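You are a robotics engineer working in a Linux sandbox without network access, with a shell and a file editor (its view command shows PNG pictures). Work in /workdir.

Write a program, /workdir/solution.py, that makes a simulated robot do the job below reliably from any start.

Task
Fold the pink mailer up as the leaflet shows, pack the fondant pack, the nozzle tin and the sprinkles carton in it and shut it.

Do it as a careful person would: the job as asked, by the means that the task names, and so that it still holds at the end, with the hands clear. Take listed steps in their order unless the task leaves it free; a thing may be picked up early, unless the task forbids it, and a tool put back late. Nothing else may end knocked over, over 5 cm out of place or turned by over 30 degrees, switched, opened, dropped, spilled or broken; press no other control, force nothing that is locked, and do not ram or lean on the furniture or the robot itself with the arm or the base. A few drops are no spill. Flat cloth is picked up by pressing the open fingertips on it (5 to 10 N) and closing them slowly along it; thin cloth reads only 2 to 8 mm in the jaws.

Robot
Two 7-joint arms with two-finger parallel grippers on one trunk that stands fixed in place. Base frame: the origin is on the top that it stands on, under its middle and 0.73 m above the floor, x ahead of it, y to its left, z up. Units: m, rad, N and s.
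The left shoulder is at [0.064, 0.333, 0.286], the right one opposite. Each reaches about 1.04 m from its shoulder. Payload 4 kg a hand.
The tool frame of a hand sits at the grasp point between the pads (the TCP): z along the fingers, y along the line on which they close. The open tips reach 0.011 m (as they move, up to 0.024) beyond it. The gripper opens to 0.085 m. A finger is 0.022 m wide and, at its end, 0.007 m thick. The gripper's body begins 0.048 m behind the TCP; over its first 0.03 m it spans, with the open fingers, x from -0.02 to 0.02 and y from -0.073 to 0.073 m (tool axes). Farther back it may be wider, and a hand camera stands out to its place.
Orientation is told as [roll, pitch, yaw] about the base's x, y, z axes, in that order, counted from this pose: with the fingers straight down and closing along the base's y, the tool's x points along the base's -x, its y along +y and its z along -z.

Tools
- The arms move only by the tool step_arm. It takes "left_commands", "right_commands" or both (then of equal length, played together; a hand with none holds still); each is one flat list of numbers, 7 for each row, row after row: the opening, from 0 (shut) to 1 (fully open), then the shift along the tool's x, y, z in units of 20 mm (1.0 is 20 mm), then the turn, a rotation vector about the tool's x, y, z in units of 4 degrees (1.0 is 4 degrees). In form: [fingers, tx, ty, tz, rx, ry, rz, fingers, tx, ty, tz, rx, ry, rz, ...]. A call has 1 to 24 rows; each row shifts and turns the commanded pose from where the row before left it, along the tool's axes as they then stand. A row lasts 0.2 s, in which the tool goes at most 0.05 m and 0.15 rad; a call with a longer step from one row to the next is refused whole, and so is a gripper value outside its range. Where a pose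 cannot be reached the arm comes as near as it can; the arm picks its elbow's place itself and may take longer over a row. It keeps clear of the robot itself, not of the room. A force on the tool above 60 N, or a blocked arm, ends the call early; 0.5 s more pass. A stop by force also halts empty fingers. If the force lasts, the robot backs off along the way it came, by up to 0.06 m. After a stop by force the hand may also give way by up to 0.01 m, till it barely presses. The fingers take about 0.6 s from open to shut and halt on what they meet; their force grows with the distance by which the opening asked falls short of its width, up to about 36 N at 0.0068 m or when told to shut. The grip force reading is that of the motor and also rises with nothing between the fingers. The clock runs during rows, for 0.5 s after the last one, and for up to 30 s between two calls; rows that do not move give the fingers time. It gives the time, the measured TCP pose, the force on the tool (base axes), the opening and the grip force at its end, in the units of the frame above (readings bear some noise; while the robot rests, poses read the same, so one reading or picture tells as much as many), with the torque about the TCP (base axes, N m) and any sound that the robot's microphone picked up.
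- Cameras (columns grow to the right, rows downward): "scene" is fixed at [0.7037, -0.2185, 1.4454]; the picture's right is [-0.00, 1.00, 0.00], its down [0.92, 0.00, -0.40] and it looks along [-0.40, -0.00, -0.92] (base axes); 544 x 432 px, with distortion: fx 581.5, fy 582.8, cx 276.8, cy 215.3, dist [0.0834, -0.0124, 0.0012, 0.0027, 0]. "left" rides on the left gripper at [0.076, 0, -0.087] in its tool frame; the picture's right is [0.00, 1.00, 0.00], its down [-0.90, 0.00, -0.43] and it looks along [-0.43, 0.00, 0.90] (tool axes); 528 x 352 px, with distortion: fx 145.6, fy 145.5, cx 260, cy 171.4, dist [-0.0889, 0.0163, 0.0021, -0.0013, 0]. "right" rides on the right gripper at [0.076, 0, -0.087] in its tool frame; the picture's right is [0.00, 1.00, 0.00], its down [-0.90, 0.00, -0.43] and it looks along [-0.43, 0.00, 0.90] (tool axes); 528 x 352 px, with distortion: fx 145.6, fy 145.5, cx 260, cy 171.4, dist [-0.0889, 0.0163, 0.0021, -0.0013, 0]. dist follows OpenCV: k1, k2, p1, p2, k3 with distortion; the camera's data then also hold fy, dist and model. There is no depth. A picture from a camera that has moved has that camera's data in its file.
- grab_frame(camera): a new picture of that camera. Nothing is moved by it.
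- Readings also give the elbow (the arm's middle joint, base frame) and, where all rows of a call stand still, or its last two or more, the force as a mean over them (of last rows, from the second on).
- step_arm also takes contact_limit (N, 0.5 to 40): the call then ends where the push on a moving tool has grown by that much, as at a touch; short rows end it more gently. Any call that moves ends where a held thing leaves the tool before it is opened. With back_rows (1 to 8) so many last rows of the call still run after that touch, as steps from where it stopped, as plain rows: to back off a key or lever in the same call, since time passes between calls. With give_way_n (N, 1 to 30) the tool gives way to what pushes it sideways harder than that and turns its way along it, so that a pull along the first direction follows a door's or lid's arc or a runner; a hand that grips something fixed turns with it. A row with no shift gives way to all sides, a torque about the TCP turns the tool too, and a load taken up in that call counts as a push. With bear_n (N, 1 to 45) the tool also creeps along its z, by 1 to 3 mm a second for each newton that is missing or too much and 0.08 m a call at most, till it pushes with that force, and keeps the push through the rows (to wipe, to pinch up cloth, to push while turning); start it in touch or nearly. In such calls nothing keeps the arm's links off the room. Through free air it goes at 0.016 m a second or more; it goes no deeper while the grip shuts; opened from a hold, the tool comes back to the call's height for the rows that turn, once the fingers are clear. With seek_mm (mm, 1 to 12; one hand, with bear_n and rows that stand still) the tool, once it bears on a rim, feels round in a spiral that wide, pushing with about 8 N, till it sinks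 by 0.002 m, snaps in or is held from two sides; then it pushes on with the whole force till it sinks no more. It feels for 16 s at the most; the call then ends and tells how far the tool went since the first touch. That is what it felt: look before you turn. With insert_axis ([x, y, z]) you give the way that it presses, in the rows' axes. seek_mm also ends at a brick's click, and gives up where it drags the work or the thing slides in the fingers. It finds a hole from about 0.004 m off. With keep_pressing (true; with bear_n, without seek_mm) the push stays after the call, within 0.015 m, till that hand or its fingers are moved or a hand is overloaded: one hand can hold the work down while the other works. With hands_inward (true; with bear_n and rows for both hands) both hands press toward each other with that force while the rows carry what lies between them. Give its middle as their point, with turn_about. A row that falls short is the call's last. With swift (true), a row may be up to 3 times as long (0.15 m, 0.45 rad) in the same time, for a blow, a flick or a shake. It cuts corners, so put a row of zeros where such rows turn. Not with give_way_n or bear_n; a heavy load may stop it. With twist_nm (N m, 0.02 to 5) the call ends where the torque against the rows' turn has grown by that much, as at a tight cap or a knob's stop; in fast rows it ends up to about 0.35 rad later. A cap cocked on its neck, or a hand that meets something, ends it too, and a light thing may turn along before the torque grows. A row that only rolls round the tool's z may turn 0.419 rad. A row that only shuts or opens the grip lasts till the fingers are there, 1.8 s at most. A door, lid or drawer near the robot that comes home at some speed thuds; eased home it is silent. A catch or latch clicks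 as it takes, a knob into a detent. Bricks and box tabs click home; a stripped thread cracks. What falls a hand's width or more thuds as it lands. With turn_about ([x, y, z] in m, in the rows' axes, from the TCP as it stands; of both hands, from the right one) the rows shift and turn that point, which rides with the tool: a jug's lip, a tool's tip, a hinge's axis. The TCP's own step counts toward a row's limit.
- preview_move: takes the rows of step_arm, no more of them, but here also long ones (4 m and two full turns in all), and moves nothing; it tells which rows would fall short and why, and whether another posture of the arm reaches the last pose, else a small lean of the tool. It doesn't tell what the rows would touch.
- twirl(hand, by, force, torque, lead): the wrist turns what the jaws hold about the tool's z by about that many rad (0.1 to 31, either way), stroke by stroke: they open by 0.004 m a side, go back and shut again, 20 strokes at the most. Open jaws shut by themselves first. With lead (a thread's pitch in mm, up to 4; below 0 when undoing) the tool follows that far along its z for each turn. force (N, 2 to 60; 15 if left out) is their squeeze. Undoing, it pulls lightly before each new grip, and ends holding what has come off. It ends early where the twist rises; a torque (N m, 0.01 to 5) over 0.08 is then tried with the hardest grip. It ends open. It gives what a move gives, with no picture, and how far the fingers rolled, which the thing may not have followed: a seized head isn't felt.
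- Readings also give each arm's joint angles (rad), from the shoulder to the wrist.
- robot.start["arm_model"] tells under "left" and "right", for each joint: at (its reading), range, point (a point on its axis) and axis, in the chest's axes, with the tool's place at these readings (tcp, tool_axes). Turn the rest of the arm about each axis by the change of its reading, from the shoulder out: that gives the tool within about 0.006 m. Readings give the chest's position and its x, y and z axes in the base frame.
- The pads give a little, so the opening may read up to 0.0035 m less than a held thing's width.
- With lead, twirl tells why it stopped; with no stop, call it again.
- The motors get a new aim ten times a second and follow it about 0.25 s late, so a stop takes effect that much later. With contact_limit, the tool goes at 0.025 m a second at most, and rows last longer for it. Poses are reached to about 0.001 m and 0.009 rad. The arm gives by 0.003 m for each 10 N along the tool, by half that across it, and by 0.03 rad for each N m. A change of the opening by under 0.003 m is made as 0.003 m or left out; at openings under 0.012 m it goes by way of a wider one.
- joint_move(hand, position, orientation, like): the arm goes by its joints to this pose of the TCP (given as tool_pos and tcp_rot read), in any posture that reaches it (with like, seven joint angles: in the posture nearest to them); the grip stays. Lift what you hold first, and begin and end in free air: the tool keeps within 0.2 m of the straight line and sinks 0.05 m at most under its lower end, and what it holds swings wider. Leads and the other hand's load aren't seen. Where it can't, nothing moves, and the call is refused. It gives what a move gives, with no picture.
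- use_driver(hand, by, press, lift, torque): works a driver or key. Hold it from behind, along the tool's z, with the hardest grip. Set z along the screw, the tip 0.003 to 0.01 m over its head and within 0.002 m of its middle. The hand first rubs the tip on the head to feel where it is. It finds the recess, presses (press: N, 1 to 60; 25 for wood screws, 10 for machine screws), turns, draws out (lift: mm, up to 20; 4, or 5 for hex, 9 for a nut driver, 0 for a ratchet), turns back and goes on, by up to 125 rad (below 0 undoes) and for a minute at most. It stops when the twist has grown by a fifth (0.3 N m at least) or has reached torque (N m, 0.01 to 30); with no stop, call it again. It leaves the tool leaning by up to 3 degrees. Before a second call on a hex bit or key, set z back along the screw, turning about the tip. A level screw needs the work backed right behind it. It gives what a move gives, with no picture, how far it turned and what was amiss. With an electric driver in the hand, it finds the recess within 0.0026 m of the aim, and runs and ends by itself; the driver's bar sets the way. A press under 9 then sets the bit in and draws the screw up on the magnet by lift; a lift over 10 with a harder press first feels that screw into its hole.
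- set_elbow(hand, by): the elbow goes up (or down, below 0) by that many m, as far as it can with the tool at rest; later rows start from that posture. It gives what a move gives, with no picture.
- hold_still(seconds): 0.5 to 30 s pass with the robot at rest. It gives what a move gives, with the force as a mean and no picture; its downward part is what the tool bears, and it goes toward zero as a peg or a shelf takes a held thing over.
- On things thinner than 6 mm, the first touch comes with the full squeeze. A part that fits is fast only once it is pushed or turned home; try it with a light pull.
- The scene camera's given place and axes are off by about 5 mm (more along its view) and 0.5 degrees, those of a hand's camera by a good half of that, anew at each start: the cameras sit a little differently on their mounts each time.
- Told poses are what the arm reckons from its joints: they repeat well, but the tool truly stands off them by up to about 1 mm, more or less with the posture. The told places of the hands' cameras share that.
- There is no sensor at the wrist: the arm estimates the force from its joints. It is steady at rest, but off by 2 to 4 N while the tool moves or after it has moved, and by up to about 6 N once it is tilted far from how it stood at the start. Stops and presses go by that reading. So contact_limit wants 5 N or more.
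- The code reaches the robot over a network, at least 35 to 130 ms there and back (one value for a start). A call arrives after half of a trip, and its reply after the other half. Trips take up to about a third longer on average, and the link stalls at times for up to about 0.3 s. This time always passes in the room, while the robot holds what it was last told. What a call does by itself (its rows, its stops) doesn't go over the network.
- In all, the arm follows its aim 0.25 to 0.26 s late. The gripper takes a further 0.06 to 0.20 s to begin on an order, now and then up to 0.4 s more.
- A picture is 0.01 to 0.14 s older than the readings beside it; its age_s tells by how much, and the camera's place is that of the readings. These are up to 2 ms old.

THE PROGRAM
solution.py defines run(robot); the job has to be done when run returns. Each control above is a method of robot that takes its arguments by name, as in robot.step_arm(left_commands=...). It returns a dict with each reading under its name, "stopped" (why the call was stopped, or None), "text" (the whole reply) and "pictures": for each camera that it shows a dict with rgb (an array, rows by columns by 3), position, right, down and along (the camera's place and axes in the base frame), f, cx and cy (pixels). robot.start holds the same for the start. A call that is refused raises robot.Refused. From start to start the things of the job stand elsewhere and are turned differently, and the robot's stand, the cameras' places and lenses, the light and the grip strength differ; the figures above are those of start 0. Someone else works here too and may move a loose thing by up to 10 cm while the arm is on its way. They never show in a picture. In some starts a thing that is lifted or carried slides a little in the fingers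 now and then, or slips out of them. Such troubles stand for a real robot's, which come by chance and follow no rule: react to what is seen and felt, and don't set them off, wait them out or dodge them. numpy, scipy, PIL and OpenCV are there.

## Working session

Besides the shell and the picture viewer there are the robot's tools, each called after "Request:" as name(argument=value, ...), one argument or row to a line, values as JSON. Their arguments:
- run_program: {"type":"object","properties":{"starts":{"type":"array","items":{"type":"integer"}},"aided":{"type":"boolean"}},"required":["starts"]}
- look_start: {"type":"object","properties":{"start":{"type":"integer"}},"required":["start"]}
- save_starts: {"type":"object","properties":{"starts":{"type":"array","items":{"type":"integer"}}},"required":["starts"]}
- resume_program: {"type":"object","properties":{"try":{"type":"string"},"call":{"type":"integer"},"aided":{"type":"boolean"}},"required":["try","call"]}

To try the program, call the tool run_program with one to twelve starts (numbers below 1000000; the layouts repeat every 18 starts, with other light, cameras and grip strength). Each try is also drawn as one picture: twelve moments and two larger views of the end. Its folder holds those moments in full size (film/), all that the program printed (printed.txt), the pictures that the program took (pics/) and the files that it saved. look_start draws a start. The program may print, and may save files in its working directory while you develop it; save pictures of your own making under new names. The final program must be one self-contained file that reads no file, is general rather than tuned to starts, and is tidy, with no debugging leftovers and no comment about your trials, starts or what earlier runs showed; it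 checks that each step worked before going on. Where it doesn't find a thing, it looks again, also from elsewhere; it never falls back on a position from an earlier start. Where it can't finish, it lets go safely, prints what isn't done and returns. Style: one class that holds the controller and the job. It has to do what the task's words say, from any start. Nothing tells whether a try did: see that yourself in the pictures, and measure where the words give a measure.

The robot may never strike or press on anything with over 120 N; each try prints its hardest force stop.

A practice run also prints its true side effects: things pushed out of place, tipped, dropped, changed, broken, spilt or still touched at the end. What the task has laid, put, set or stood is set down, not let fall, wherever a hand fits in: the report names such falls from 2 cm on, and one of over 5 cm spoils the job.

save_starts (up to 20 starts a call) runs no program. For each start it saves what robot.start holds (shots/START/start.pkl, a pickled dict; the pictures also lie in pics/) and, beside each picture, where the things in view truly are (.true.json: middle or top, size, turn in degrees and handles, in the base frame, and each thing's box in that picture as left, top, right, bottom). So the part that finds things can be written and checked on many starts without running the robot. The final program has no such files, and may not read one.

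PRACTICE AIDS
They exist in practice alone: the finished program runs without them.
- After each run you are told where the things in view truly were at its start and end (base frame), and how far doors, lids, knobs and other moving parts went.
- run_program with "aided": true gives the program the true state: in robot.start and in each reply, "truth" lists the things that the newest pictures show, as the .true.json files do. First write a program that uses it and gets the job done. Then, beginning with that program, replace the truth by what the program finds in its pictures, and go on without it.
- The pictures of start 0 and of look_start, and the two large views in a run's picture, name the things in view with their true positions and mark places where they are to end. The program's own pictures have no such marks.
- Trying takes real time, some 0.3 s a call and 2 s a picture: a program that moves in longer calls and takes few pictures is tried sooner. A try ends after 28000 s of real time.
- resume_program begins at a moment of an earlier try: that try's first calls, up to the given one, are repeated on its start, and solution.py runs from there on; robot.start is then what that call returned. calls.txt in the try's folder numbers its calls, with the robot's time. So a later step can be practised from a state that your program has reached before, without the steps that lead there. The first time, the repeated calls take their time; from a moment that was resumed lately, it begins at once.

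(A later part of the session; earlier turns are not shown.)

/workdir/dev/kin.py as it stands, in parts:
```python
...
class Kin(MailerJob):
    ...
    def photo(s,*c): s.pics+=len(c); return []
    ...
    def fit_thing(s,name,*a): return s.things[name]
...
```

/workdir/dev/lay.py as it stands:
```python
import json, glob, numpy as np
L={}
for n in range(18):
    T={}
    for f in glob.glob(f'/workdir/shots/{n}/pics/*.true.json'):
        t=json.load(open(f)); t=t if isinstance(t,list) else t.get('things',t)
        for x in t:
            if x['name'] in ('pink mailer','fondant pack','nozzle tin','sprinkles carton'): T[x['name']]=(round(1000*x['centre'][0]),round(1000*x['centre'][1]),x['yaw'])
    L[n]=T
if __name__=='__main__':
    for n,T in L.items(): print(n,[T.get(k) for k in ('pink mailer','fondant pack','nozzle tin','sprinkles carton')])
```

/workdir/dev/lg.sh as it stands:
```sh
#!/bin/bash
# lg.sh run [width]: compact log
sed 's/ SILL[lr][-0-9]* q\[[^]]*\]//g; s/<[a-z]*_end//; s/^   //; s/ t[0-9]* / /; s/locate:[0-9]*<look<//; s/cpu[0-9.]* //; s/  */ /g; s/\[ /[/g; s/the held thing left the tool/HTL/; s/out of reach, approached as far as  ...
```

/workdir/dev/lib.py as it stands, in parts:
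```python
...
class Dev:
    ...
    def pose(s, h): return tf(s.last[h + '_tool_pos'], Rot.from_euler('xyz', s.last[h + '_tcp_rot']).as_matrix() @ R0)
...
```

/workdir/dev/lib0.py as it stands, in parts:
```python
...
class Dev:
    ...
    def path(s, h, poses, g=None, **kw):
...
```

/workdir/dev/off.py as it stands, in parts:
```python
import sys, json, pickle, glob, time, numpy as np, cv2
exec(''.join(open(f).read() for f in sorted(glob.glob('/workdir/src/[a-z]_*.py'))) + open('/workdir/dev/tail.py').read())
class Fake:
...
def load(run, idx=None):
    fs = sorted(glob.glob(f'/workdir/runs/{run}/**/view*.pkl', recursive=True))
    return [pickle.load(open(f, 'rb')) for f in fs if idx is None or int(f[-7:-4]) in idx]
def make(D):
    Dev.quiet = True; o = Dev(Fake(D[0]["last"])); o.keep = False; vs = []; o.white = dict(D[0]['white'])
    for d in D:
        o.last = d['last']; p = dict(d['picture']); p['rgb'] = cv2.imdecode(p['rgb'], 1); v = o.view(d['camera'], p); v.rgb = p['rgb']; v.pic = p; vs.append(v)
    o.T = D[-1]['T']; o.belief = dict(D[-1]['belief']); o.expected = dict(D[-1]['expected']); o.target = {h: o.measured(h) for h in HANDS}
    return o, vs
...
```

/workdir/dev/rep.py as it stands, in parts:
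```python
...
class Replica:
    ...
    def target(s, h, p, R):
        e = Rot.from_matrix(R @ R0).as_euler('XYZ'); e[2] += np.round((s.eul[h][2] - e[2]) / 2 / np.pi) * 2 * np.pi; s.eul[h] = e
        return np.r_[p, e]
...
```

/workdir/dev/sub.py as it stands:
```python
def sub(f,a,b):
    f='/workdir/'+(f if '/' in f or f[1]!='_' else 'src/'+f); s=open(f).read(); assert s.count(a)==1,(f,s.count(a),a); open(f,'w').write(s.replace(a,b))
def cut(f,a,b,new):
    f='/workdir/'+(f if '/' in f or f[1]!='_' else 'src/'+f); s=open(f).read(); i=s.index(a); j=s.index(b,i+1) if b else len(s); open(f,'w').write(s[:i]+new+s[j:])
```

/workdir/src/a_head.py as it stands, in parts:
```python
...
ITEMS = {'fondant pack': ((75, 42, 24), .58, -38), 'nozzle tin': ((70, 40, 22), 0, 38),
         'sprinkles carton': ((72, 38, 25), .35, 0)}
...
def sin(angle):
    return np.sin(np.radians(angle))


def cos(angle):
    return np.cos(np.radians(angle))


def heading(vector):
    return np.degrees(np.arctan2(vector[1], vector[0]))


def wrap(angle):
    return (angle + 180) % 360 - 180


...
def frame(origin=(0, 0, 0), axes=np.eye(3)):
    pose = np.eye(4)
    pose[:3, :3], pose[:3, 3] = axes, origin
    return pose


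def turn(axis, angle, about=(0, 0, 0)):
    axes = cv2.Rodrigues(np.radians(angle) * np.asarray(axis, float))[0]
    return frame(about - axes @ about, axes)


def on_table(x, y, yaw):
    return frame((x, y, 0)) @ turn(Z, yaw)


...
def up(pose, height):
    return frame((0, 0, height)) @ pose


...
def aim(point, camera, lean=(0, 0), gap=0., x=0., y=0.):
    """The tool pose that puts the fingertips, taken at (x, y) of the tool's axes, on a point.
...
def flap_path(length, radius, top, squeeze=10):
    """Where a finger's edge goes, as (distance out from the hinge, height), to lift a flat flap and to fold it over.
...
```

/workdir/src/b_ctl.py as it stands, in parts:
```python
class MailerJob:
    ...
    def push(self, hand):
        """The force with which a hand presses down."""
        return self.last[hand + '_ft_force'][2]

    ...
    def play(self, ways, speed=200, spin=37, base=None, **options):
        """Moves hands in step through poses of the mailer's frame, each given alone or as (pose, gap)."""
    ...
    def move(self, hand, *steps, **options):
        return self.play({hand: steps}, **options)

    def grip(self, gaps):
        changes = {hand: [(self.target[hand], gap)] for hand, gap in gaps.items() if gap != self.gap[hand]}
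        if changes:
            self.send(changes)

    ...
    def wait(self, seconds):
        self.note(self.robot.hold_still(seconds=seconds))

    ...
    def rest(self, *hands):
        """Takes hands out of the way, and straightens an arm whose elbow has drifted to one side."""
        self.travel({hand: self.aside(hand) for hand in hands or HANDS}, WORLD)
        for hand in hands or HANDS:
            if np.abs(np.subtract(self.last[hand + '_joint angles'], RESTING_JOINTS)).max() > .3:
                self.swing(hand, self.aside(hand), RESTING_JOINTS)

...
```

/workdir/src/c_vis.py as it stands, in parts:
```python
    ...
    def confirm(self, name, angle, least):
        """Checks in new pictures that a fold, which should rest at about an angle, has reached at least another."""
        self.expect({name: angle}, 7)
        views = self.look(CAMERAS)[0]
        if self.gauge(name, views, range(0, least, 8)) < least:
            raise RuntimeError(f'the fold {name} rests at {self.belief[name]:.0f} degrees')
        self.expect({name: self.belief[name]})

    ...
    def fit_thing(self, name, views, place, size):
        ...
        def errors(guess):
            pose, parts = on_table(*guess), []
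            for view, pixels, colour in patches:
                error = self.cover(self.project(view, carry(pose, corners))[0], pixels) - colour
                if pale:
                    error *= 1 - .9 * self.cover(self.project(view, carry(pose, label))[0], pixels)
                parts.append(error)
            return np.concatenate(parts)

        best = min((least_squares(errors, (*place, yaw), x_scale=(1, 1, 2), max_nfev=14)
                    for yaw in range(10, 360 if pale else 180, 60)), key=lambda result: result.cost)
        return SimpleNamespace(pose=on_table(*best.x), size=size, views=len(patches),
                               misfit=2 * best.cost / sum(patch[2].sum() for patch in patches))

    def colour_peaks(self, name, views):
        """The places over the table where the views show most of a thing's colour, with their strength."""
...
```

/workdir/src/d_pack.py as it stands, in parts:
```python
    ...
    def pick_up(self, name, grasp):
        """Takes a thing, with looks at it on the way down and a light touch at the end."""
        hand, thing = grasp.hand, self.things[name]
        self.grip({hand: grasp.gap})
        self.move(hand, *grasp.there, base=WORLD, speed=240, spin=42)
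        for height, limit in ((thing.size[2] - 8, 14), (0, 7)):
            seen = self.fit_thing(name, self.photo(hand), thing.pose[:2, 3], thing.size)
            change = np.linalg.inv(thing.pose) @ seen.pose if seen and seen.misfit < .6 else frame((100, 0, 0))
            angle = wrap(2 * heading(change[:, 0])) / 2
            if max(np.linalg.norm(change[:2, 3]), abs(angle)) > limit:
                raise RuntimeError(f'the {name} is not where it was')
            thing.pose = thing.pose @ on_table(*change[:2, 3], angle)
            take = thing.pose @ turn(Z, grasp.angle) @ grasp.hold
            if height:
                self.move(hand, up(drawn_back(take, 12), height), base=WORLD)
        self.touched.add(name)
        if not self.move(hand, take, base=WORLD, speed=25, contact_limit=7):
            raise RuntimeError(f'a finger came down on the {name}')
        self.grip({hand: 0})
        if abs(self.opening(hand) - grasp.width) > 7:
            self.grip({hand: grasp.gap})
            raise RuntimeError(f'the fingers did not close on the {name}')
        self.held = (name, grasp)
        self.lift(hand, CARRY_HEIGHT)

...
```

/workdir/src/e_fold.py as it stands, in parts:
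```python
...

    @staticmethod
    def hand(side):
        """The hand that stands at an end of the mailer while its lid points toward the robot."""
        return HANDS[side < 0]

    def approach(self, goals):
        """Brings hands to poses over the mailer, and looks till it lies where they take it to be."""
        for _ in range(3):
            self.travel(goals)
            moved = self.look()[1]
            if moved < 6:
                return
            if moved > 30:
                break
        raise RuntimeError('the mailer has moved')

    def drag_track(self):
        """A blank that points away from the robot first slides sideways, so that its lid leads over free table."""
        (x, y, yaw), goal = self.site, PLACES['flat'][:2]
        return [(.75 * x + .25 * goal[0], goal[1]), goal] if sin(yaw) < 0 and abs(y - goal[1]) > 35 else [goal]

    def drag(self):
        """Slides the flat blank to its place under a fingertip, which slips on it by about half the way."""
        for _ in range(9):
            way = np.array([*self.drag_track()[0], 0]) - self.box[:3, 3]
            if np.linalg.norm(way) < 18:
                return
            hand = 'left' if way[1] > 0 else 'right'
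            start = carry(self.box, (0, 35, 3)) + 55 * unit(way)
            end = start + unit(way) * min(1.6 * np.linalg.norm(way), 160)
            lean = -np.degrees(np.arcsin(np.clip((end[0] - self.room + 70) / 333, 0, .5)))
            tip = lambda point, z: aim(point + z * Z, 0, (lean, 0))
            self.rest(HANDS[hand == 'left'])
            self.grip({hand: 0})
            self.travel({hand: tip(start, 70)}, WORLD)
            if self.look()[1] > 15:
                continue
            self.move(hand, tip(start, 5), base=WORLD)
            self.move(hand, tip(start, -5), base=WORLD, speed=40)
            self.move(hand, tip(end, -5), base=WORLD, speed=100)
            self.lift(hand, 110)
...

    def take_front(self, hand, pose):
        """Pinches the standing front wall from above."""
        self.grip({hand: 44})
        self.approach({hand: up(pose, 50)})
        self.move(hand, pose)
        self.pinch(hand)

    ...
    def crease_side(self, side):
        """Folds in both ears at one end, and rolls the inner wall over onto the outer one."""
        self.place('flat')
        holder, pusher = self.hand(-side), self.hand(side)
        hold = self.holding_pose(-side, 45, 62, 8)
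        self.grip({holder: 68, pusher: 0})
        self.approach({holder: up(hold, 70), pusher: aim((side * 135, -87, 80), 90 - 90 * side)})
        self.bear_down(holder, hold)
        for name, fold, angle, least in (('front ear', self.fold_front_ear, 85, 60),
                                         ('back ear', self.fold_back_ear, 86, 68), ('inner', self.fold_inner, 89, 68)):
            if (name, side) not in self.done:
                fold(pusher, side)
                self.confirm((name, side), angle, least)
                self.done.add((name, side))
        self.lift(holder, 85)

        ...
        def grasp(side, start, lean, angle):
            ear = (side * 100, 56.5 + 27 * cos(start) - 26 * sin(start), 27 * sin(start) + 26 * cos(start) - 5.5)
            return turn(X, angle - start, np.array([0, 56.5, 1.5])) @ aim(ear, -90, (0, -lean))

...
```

```bash
cd /workdir; dev/lg.sh $(ls runs | tail -1) 130 | grep -v "grip\|travel\|wait" | tail -8
```

```text
c77 lift:316<exp< |L [26 4 5] g53 F[-7 -7 30] 
c78 exp:1557<<module> |L [26 4 5] g53 F[-7 -7 30] |R [26 -129 8] g0 F[-1 1 0] 
c79 exp:1558<<module> |L [27 5 5] g52 F[-4 4 28] |R [27 -118 0] g0 F[-1 -14 6] 
c80 exp:1560<<module> |L [27 6 5] g52 F[-4 5 27] |R [27 -114 16] g0 F[0 -14 -2] 
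up true[313. 3. -82.5] z0.002 front=16.1[0 -85 10] back=0.1[0 86 2]
c84 exp:1561<<module> |L [27 6 5] g52 F[-5 5 28] |R [27 -83 51] g0 F[1 -20 18] 
up true[313. 3. -82.5] z0.002 front=66.3[0 -69 28] back=0.1[0 86 2]
END v21 at[310.5 3.2 -83.3] err[-2.5 0.2 -0.8] front=66/0
```

```bash
cd /workdir
cat > /tmp/e.py <<'E'
import sys; sys.path.insert(0,'/workdir/dev')
from sub import *
cut('e_fold.py', '    @staticmethod\n    def holding_pose', '    def take_front', '''    @staticmethod
    def holding_pose(side, u, lean):
        """Open fingertips on both sides of the back wall's hinge keep the blank from sliding and turning."""
        return aim((side * u, 62, 3), 90 - 90 * side, (side * lean, 0), 68, x=11)

    def bear_down(self, hand, pose, force=23):
        self.move(hand, up(pose, 5))
        self.move(hand, up(pose, -8), speed=40)
        for _ in range(6):
            if self.push(hand) > force:
                return
            self.lift(hand, -min(3, (force + 5 - self.push(hand)) / 5))

    def fold_front(self):
        """Lifts the front wall by its edge, then folds it far over, so that it springs back to about upright.

        For the lift the other hand presses close to the hinge, or the floor would rise too, and pushes back.
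        """
        def tip(out, z, lean=0):
            return aim((side * 25, -56.5 - out, z), 90 - 90 * side, (side * lean, 0), y=-7 * side)

        def begin(hold, gap, force):
            self.grip({holder: gap, pusher: 0})
            self.approach({holder: up(hold, 70), pusher: tip(65, 70)})
            self.bear_down(holder, hold, force)
            self.move(pusher, tip(65, 8))

        def finish(path, back, angle, least):
            self.move(pusher, *(tip(*point) for point in path))
            self.wait(3)
            self.move(pusher, *(tip(*point) for point in back), tip(50, 80))
            self.lift(holder, 85)
            self.confirm('front', angle, least)

        if self.belief['front'] < 22:
            self.drag()
        facing = 1 if sin(self.belief['yaw']) > 0 else -1
        side = -facing if cos(self.belief['yaw']) > 0 else facing
        holder, pusher = self.hand(-side * facing), self.hand(side * facing)
        lift, over = flap_path(57.5, 45, 148, 12)
        over = [(*point, min(20, 7 * i)) for i, point in enumerate(over)]
        if self.belief['front'] < 22:
            begin(aim((side * 25, 15, 3), 90, (0, 12), 50, x=11), 50, 28)
            braced = frame((0, -5, 0)) @ np.linalg.inv(self.box) @ self.target[holder]
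            self.play({pusher: [tip(65, -2), tip(56, -2), tip(45.5, -1)], holder: [None, None, braced]}, speed=40)
            finish(lift + [(26, 44), (16, 49)], [], 36, 22)
        if self.belief['front'] < 62:
            begin(self.holding_pose(-side, 5, 20), 68, 23)
            finish(lift[3:] + over, over[-2:0:-2], 78, 62)

''')
sub('e_fold.py', 'self.holding_pose(-side, 45, 62, 8)', 'self.holding_pose(-side, 45, 8)')
E
python3 /tmp/e.py; (cd dev; python3 kin.py 6 9 13 0 2>&1 | cut -c1-200 | grep "front\|sim")
cat > /tmp/v.py <<'E'
exec(open('/workdir/dev/off.py').read())
for run, idx, n in (('055_start14', (17, 18, 19), 'fondant pack'), ('055_start2', (34, 35, 36), 'fondant pack'), ('046_start7', (14, 15, 16), 'fondant pack'), ('055_start2', range(1, 13), 'fondant pack')):
    o, vs = make(load(run, idx)); T = o.T[n]; c = 1000 * np.array(T['centre'][:2]); pk = o.colour_peaks(n, vs)
    f = lambda t: t and (t.pose[:2, 3].round(), round(heading(t.pose[:, 0])), round(t.misfit, 2), t.views)
    print(run, c, T['yaw'], [(round(s, 2), p) for s, p in pk], [f(o.fit_thing(n, vs, p, ITEMS[n][0])) for p in [c] + [p for _, p in pk[:1]]])
E
python3 /tmp/v.py | sed 's/np.float64//g; s/array//g'
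```

```text
6 sim 639s calls 302 pics 107 cpu 21
      finish<fold_front hands right -8
      begin<fold_front q7 right 168
9 sim 623s calls 294 pics 109 cpu 19
      begin<fold_front q7 left 175
      fold_front q7 left 174
      finish<fold_front q7 left 171
      finish<fold_front hands left -8
13 sim 614s calls 290 pics 105 cpu 19
      finish<fold_front hands right -8
      begin<fold_front hands left -28
      begin<fold_front hands right -28
      begin<fold_front arms left -24
      begin<fold_front arms right -25
0 sim 623s calls 287 pics 101 cpu 20
      finish<fold_front hands right -8
      begin<fold_front hands left -28
      begin<fold_front arms left -25
      begin<fold_front hands right -28
      begin<fold_front arms right -25
055_start14 [ 194. -414.] 39.0 [((0.25), ((215.0), (-415.0)))] [(([ 195., -413.]), 41, (0.17), 3), (([ 212., -423.]), -159, (0.55), 3)]
055_start2 [ 224. -478.] 23.0 [((0.2), ((250.0), (-485.0)))] [(([ 224., -479.]), 23, (0.26), 3), (([ 252., -483.]), -128, (0.73), 3)]
046_start7 [ 239. -417.] -7.0 [((0.25), ((260.0), (-435.0)))] [(([ 241., -416.]), -6, (0.2), 3), (([ 255., -438.]), -168, (0.89), 3)]
055_start2 [ 224. -478.] 23.0 [((0.21), ((255.0), (-480.0)))] [(([ 223., -480.]), 23, (0.22), 4), (([ 248., -474.]), 4, (0.96), 4)]
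```

```bash
cd /workdir; cat > /tmp/e.py <<'E'
import sys; sys.path.insert(0,'/workdir/dev')
from sub import *
cut('c_vis.py', '        best = min((least_squares', '        return SimpleNamespace(pose=on_table(*best.x)', '''        guesses = itertools.product(*[p + np.arange(-24, 25, 12) for p in place], range(0, 360 if pale else 180, 30))
        guesses = sorted(guesses, key=lambda guess: np.sum(errors(guess) ** 2))[:4]
        best = min((least_squares(errors, guess, x_scale=(1, 1, 2), max_nfev=14) for guess in guesses),
                   key=lambda result: result.cost)
''')
cut('d_pack.py', '        for height, limit in', '            take = thing.pose @ turn(Z, grasp.angle)', '''        for height in (thing.size[2] - 8, 0):
            seen = self.fit_thing(name, self.photo(hand), thing.pose[:2, 3], thing.size)
            change = np.linalg.inv(thing.pose) @ seen.pose if seen and seen.misfit < .6 else frame((100, 0, 0))
            angle = wrap(2 * heading(change[:, 0])) / 2
            if np.linalg.norm(change[:2, 3]) > 10 or abs(angle) > 15:
                raise RuntimeError(f'the {name} is not where it was')
            thing.pose = thing.pose @ on_table(*change[:2, 3] / 2, angle / 3)
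''')
E
python3 /tmp/e.py; OMP_NUM_THREADS=1 timeout 570 python3 dev/bench.py 046 055; cd dev; TR=begin ALL=1 python3 kin.py 0 2>&1 | grep "^      begin" | grep -v "hands\|arms" | sed 's/array//g; s/[()]//g; s/  */ /g; s/\. /,/g; s/ *begin<fold_front//' | awk 'NR%3==0' | cut -c1-210 | head -24
```

```text
rest fond 14 none 0 med [1.31, 1.07, 0.14] p90 [1.87, 2.14, 0.24] cpu 2.3
    bad:
rest nozz 20 none 0 med [1.18, 0.64, 0.08] p90 [2.05, 1.99, 0.1] cpu 1.0
    bad:
rest spri 21 none 0 med [0.99, 0.65, 0.04] p90 [1.69, 1.48, 0.07] cpu 2.5
    bad:
close fond 18 none 0 med [1.73, 1.23, 0.1] p90 [2.13, 2.5, 0.17] cpu 0.5
    bad:
close nozz 42 none 0 med [1.72, 0.81, 0.09] p90 [4.03, 2.17, 0.14] cpu 0.2
    bad:
close spri 28 none 0 med [1.3, 0.49, 0.02] p90 [2.42, 1.1, 0.11] cpu 0.4
    bad: 055/2v129[26.41, 0.22, 0.02]
 'l', [ 10., 35., -48., 109., 32., 52., -61.], [353., 59., 129.], [357., 58., 439.], [295., 297., 634.] 'r', [ -2., 10., -8., 121., 2., 50., -98.], [ 367., -305., 187.], [ 367., -305., 497.], [ 130., -338., 701
 'l', [ 9., 38., -53., 108., 36., 55., -47.], [344., 51., 126.], [353., 45., 435.], [313., 296., 620.] 'r', [ 1., 11., -9., 121., 2., 48., -105.], [ 370., -282., 178.], [ 370., -283., 488.], [ 142., -334., 699.
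 'l', [ 10., 41., -57., 107., 40., 58., -34.], [336., 42., 123.], [346., 29., 432.], [331., 291., 606.] 'r', [ 5., 13., -9., 121., 3., 46., -111.], [ 373., -260., 169.], [ 373., -260., 478.], [ 156., -328., 696
 'l', [ 12., 44., -60., 106., 44., 62., -21.], [327., 33., 119.], [335., 12., 428.], [346., 281., 591.] 'r', [ 8., 15., -9., 120., 4., 45., -118.], [ 375., -237., 159.], [ 375., -238., 469.], [ 170., -319., 692
 'l', [ 14., 47., -63., 106., 48., 65., -8.], [319., 24., 116.], [319., -4., 424.], [357., 268., 578.] 'r', [ 12., 17., -9., 119., 4., 43., -124.], [ 378., -215., 150.], [ 378., -215., 459.], [ 184., -309., 688
 'l', [ 16., 49., -66., 106., 52., 68., 4.], [311., 16., 112.], [300., -17., 420.], [365., 254., 566.] 'r', [ 16., 20., -9., 118., 5., 42., -129.], [ 381., -192., 141.], [ 381., -192., 450.], [ 197., -297., 683
 'l', [ 18., 51., -68., 107., 57., 70., 17.], [302., 7., 109.], [278., -26., 416.], [371., 240., 556.] 'r', [ 19., 22., -9., 117., 5., 41., -135.], [ 384., -170., 131.], [ 384., -170., 441.], [ 210., -283., 677
 'l', [ 19., 53., -71., 109., 62., 71., 29.], [294., -2., 106.], [255., -28., 412.], [375., 229., 547.] 'r', [ 23., 24., -8., 115., 5., 41., -140.], [ 387., -147., 122.], [ 387., -147., 431.], [ 221., -268., 67
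 'l', [ 20., 54., -73., 112., 67., 71., 42.], [285., -11., 102.], [235., -25., 407.], [379., 222., 539.] 'r', [ 26., 27., -7., 114., 5., 40., -145.], [ 390., -125., 112.], [ 390., -125., 422.], [ 231., -251., 6
 'l', [ 21., 55., -76., 115., 71., 71., 55.], [277., -19., 99.], [219., -16., 403.], [384., 219., 530.] 'r', [ 30., 29., -6., 111., 5., 40., -149.], [ 393., -102., 103.], [ 393., -102., 413.], [ 240., -234., 65
 'l', [ 20., 57., -78., 118., 76., 70., 69.], [268., -28., 95.], [209., -4., 398.], [392., 220., 520.] 'r', [ 33., 32., -6., 109., 5., 40., -153.], [395., -80., 94.], [396., -80., 403.], [ 248., -216., 645.]
 'l', [ 19., 56., -78., 117., 75., 70., 71.], [273., -30., 102.], [213., -6., 405.], [389., 225., 526.]
 'l', [ 24., 54., -74., 114., 71., 71., 52.], [270., -27., 102.], [202., -25., 404.], [372., 203., 538.] 'r', [ 34., 30., -5., 110., 4., 40., -154.], [383., -74., 103.], [383., -75., 412.], [ 235., -216., 651.]
 'l', [ 28., 53., -70., 111., 66., 73., 35.], [266., -23., 101.], [200., -46., 402.], [358., 185., 546.] 'r', [ 34., 30., -5., 110., 4., 40., -154.], [384., -75., 102.], [384., -75., 412.], [ 236., -216., 651.]
 'l', [ 30., 52., -66., 107., 61., 74., 19.], [263., -20., 100.], [206., -66., 401.], [348., 172., 549.] 'r', [ 34., 30., -5., 110., 4., 40., -154.], [385., -75., 101.], [385., -75., 411.], [ 237., -216., 650.]
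 'l', [ 32., 52., -62., 103., 55., 75., 5.], [260., -16., 99.], [220., -83., 399.], [342., 164., 551.] 'r', [ 34., 30., -5., 110., 4., 40., -154.], [386., -76., 101.], [386., -76., 410.], [ 238., -216., 650.]
 'l', [ 32., 52., -59., 100., 49., 74., -9.], [256., -13., 99.], [241., -92., 398.], [340., 164., 552.] 'r', [ 34., 30., -5., 110., 4., 40., -154.], [387., -76., 100.], [387., -76., 409.], [ 239., -216., 649.]
 'l', [ 31., 51., -56., 98., 42., 73., -22.], [253., -10., 98.], [267., -92., 396.], [341., 169., 555.] 'r', [ 34., 31., -5., 110., 4., 40., -153.], [388., -76., 99.], [388., -77., 409.], [ 240., -216., 649.]
 'l', [ 29., 50., -53., 98., 36., 70., -35.], [250., -6., 97.], [293., -81., 394.], [342., 181., 561.] 'r', [ 34., 31., -5., 109., 4., 40., -153.], [389., -77., 98.], [389., -77., 408.], [ 241., -216., 648.]
 'l', [ 26., 48., -50., 99., 30., 65., -47.], [246., -3., 96.], [315., -60., 393.], [342., 198., 570.] 'r', [ 34., 31., -5., 109., 4., 40., -153.], [390., -77., 98.], [390., -78., 407.], [ 242., -216., 648.]
 'l', [ 23., 46., -48., 102., 23., 59., -60.], [243., 1., 96.], [330., -30., 391.], [337., 219., 583.] 'r', [ 33., 31., -5., 109., 4., 40., -153.], [391., -78., 97.], [391., -78., 406.], [ 243., -216., 647.]
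 'l', [ 20., 43., -45., 107., 17., 51., -72.], [239., 4., 95.], [335., 5., 389.], [327., 239., 599.] 'r', [ 33., 31., -5., 109., 4., 40., -153.], [392., -78., 96.], [392., -78., 406.], [ 244., -216., 647.]
 'l', [ 18., 39., -42., 114., 11., 41., -83.], [236., 7., 94.], [328., 43., 387.], [310., 257., 617.] 'r', [ 33., 31., -5., 109., 4., 40., -153.], [393., -79., 95.], [393., -79., 405.], [ 245., -216., 646.]
 'l', [ 17., 35., -39., 121., 4., 30., -95.], [233., 11., 93.], [310., 78., 386.], [287., 268., 635.] 'r', [ 33., 31., -5., 109., 4., 40., -153.], [394., -79., 95.], [394., -79., 404.], [ 246., -215., 646.]
```

```bash
cd /workdir
cat > /tmp/e.py <<'E'
import sys; sys.path.insert(0,'/workdir/dev')
from sub import *
sub('e_fold.py', "(side * 25, 15, 3), 90", "(side * 25, 22, 3), 90")
sub('e_fold.py', '''            finish(lift + [(26, 44), (16, 49)], [], 36, 22)
''', '''            finish(lift + [(26, 44), (17, 49)], [], 36, 22)
            self.rest()
''')
E
python3 /tmp/e.py; (cd dev; python3 kin.py 6 9 5 10 13 0 7 2>&1 | cut -c1-200 | grep "front\|sim")
```

```text
6 sim 643s calls 303 pics 107 cpu 21
      finish<fold_front hands right -2
      begin<fold_front q7 right 170
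9 sim 628s calls 295 pics 109 cpu 18
      begin<fold_front q7 left 173
      fold_front q7 left 174
      finish<fold_front q7 left 171
      finish<fold_front hands left -2
5 sim 620s calls 290 pics 105 cpu 18
      begin<fold_front q7 right 175
      fold_front q7 right 173
      finish<fold_front q7 right 172
      finish<fold_front hands right -2
10 sim 625s calls 292 pics 105 cpu 19
      finish<fold_front hands right -2
      begin<fold_front q7 right 171
13 sim 615s calls 291 pics 105 cpu 18
      finish<fold_front hands right -2
0 sim 624s calls 288 pics 101 cpu 18
      finish<fold_front hands right -2
7 sim 600s calls 281 pics 97 cpu 17
      begin<fold_front hands left -3
      begin<fold_front hands right -3
      finish<fold_front hands left -2
```

```bash
cd /workdir; ls; wc -l src/*.py; cat src/build.sh; cat src/a_head.py
```

```text
__pycache__
dev
geo.py
pics
runs
shots
solution.py
src
start0
v
  169 src/a_head.py
  175 src/b_ctl.py
  349 src/c_vis.py
  302 src/d_pack.py
  299 src/e_fold.py
   92 src/f_shut.py
   44 src/g_run.py
 1430 total
#!/bin/bash
# usage: build.sh [dev tail files...]
cd /workdir
cat src/[a-z]_*.py > solution.py
for f in "$@"; do cat $f >> solution.py; done
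python3 -m py_compile solution.py && python3 -m pyflakes solution.py 2>/dev/null; wc -l solution.py
"""Folds the pink mailer, packs three things in it and shuts it.

Lengths are in mm and angles in degrees. The mailer's frame has its origin on the table under the middle of
the floor panel, u along the length and v toward the lid; `side` is +1 or -1 for the two ends of u.
"""
import itertools
import re
from types import SimpleNamespace

import cv2
import numpy as np
from scipy.optimize import least_squares
from scipy.spatial import cKDTree
from scipy.spatial.distance import cdist
from scipy.spatial.transform import Rotation

HANDS = ('left', 'right')
CAMERAS = (*HANDS, 'scene')
SIDES = (1, -1)
SITE = ('x', 'y', 'yaw')
FLANK = {'left': 1, 'right': -1}
X, Y, Z = np.eye(3)
WORLD = np.eye(4)
FINGERS_DOWN = np.diag([-1., 1., -1.])
SHOULDER = {hand: np.array([60, 330 * FLANK[hand], 286.]) for hand in HANDS}
WRIST = np.array([0, 0, -309, 1.])
UPPER_ARM, FOREARM = 420, 314
RESTING_JOINTS = [0., .19, 0., 2.05, 0., .9, -1.6]
TUCKING_JOINTS = [-1.2, 1.22, -.23, 2.23, -.47, 1.2, -1.]
NEAREST_WRIST = 256
CARRY_HEIGHT = 36

# The arms' columns and the post between them, as balls: x, y, z, radius.
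TRUNK = np.array([(60, y, z, 50) for y in (-330, 330) for z in range(10, 300, 25)]
                 + [(0, 0, z, 53) for z in (10, 40)] + [(x, 0, 95, 30) for x in range(-100, 51, 25)]
                 + [(45 - z / 4, 0, z, 32) for z in range(120, 620, 25)], float)

# The things in the order of packing: their size, the share of their top that is printed pale, their place along u.
ITEMS = {'fondant pack': ((75, 42, 24), .58, -38), 'nozzle tin': ((70, 40, 22), 0, 38),
         'sprinkles carton': ((72, 38, 25), .35, 0)}

# Panels of the flat blank: parent, a point on the hinge, the hinge's axis, outline.
PANELS = {
    'floor': (None, (0, 0), X, [(-103, -56.5), (103, -56.5), (103, 56.5), (-103, 56.5)]),
    'front': ('floor', (0, -56.5), -X, [(-100, -114), (100, -114), (100, -56.5), (-100, -56.5)]),
    'back': ('floor', (0, 56.5), X, [(-100, 56.5), (100, 56.5), (100, 114.3), (-100, 114.3)]),
    'lid': ('back', (0, 114.3), X, [(-92, 114.3), (92, 114.3), (92, 224), (-92, 224)]),
    'tuck': ('lid', (0, 224), X, [(-87.5, 224), (87.5, 224), (87.5, 258), (75, 275), (-75, 275), (-87.5, 258)]),
}
for k in SIDES:
    for panel, parent, outline in (
            ('front ear', 'front', [(100, -59.5), (151.5, -60), (151.5, -96), (126, -110), (100, -113)]),
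            ('back ear', 'back', [(100, 59.5), (151.5, 60), (151.5, 96), (126, 110), (100, 113)]),
            ('outer', 'floor', [(103, -57), (161.3, -57), (161.3, 57), (103, 57)]),
            ('rim', ('outer', k), [(161.3, -54), (168.2, -54), (168.2, 54), (161.3, 54)]),
            ('inner', ('rim', k), [(168.2, -53.5), (224.3, -50.3), (224.3, 50.3), (168.2, 53.5)]),
            ('wing', 'lid', [(92, 116), (105, 119), (118, 131), (131, 146), (140.5, 165), (140.5, 199), (92, 218)])):
        PANELS[panel, k] = (parent, (k * outline[0][0], 0), -k * Y, [(k * u, v) for u, v in outline])
FLOOR_CORNERS = [(*corner, 0) for corner in PANELS['floor'][3]]

# Where the mailer lies for each stage (x, y, yaw). Its lid points toward the robot and rises beside the post,
# and the leaning wrists stay within 0.42 m of the trunk.
PLACES = {'flat': (300, 0, 90), 'raising': (315, -58, 120), 'raised': (235, -70, 90), 'first end': (200, -78, 90),
          'second end': (235, 112, 70), 'packing': (245, 0, 90), 'shutting': (160, -90, 90)}


def unit(vector):
    return np.asarray(vector, float) / np.maximum(np.linalg.norm(vector, axis=-1, keepdims=True), 1e-9)


def sin(angle):
    return np.sin(np.radians(angle))


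def cos(angle):
    return np.cos(np.radians(angle))


def heading(vector):
    return np.degrees(np.arctan2(vector[1], vector[0]))


def wrap(angle):
    return (angle + 180) % 360 - 180


def square(size):
    return np.ones((size, size), np.uint8)


def frame(origin=(0, 0, 0), axes=np.eye(3)):
    pose = np.eye(4)
    pose[:3, :3], pose[:3, 3] = axes, origin
    return pose


def turn(axis, angle, about=(0, 0, 0)):
    axes = cv2.Rodrigues(np.radians(angle) * np.asarray(axis, float))[0]
    return frame(about - axes @ about, axes)


def on_table(x, y, yaw):
    return frame((x, y, 0)) @ turn(Z, yaw)


def carry(pose, points):
    return np.asarray(points, float) @ pose[:3, :3].T + pose[:3, 3]


def up(pose, height):
    return frame((0, 0, height)) @ pose


def drawn_back(pose, distance):
    return pose @ frame((0, 0, -distance))


def tip_reach(gap):
    return np.sqrt(57 ** 2 - (gap / 2 - 5.7) ** 2) - 33


def aim(point, camera, lean=(0, 0), gap=0., x=0., y=0.):
    """The tool pose that puts the fingertips, taken at (x, y) of the tool's axes, on a point.

    The hand's camera stands toward the heading `camera`, and the wrist leans toward +u and +v by `lean`.
    """
    along = -unit([*np.tan(np.radians(lean)), 1])
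    across = unit(np.cross(along, [cos(camera), sin(camera), 0]))
    axes = np.column_stack([np.cross(across, along), across, along])
    return frame(point - axes @ [x, y, tip_reach(gap)], axes)


def glide(start, goal, count):
    """Places (x, y, yaw) from one to another; a half turn goes clockwise."""
    swing = wrap(goal[2] - start[2] + 60) - 60
    return np.linspace(start, (*goal[:2], start[2] + swing), count + 1)[1:]


def flap_path(length, radius, top, squeeze=10):
    """Where a finger's edge goes, as (distance out from the hinge, height), to lift a flat flap and to fold it over.

    The finger aims inside the flap's edge by `squeeze`, so that the flap rises with it by friction.
    """
    lift = [((length - squeeze) * cos(a), length * sin(a) - a / 10) for a in (0, 4, 8, 14, 20, 26, 32, 38, 44)]
    over = [(radius * cos(a) + 1.5 * sin(a), 1.5 + radius * sin(a) - 1.5 * cos(a)) for a in np.linspace(80, top, 7)]
    return lift, [(.45 * length, .75 * length)] + over


def lid_frame(tilt):
    """The lid's frame on the standing back wall: the origin on its hinge and z along it."""
    return frame((0, np.interp(tilt, (-3, 30), (59.5, 55.2)), 59.3)) @ turn(X, tilt)


def hand_balls(pose, gap):
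    """Balls that fill a hand; the first four are its fingertips."""
    y, z = gap / 2, tip_reach(gap)
    half = [(5, y + 3, z - 5, 6), (-5, y + 3, z - 5, 6), (0, y + 4, z - 22, 11), (0, y + 13, z - 46, 16),
            (0, y / 2 + 30, -58, 18), (0, y / 2 + 6, -48, 18), (0, 36, -82, 26), (60, 22, -155, 30)]
    balls = np.array([(x, side * y, z, radius) for x, y, z, radius in half for side in SIDES]
                     + [(0, 0, -72, 26), (79, 0, -100, 25), (-40, 0, -102, 23), (0, 0, -309, 52)]
                     + [(0, 0, z, 43) for z in range(-120, -280, -38)], float)
    balls[:, :3] = carry(pose, balls[:, :3])
    return balls


def clearance(balls, others):
    return (cdist(balls[:, :3], others[:, :3]) - balls[:, 3:] - others[:, 3]).min(initial=1e3)
```

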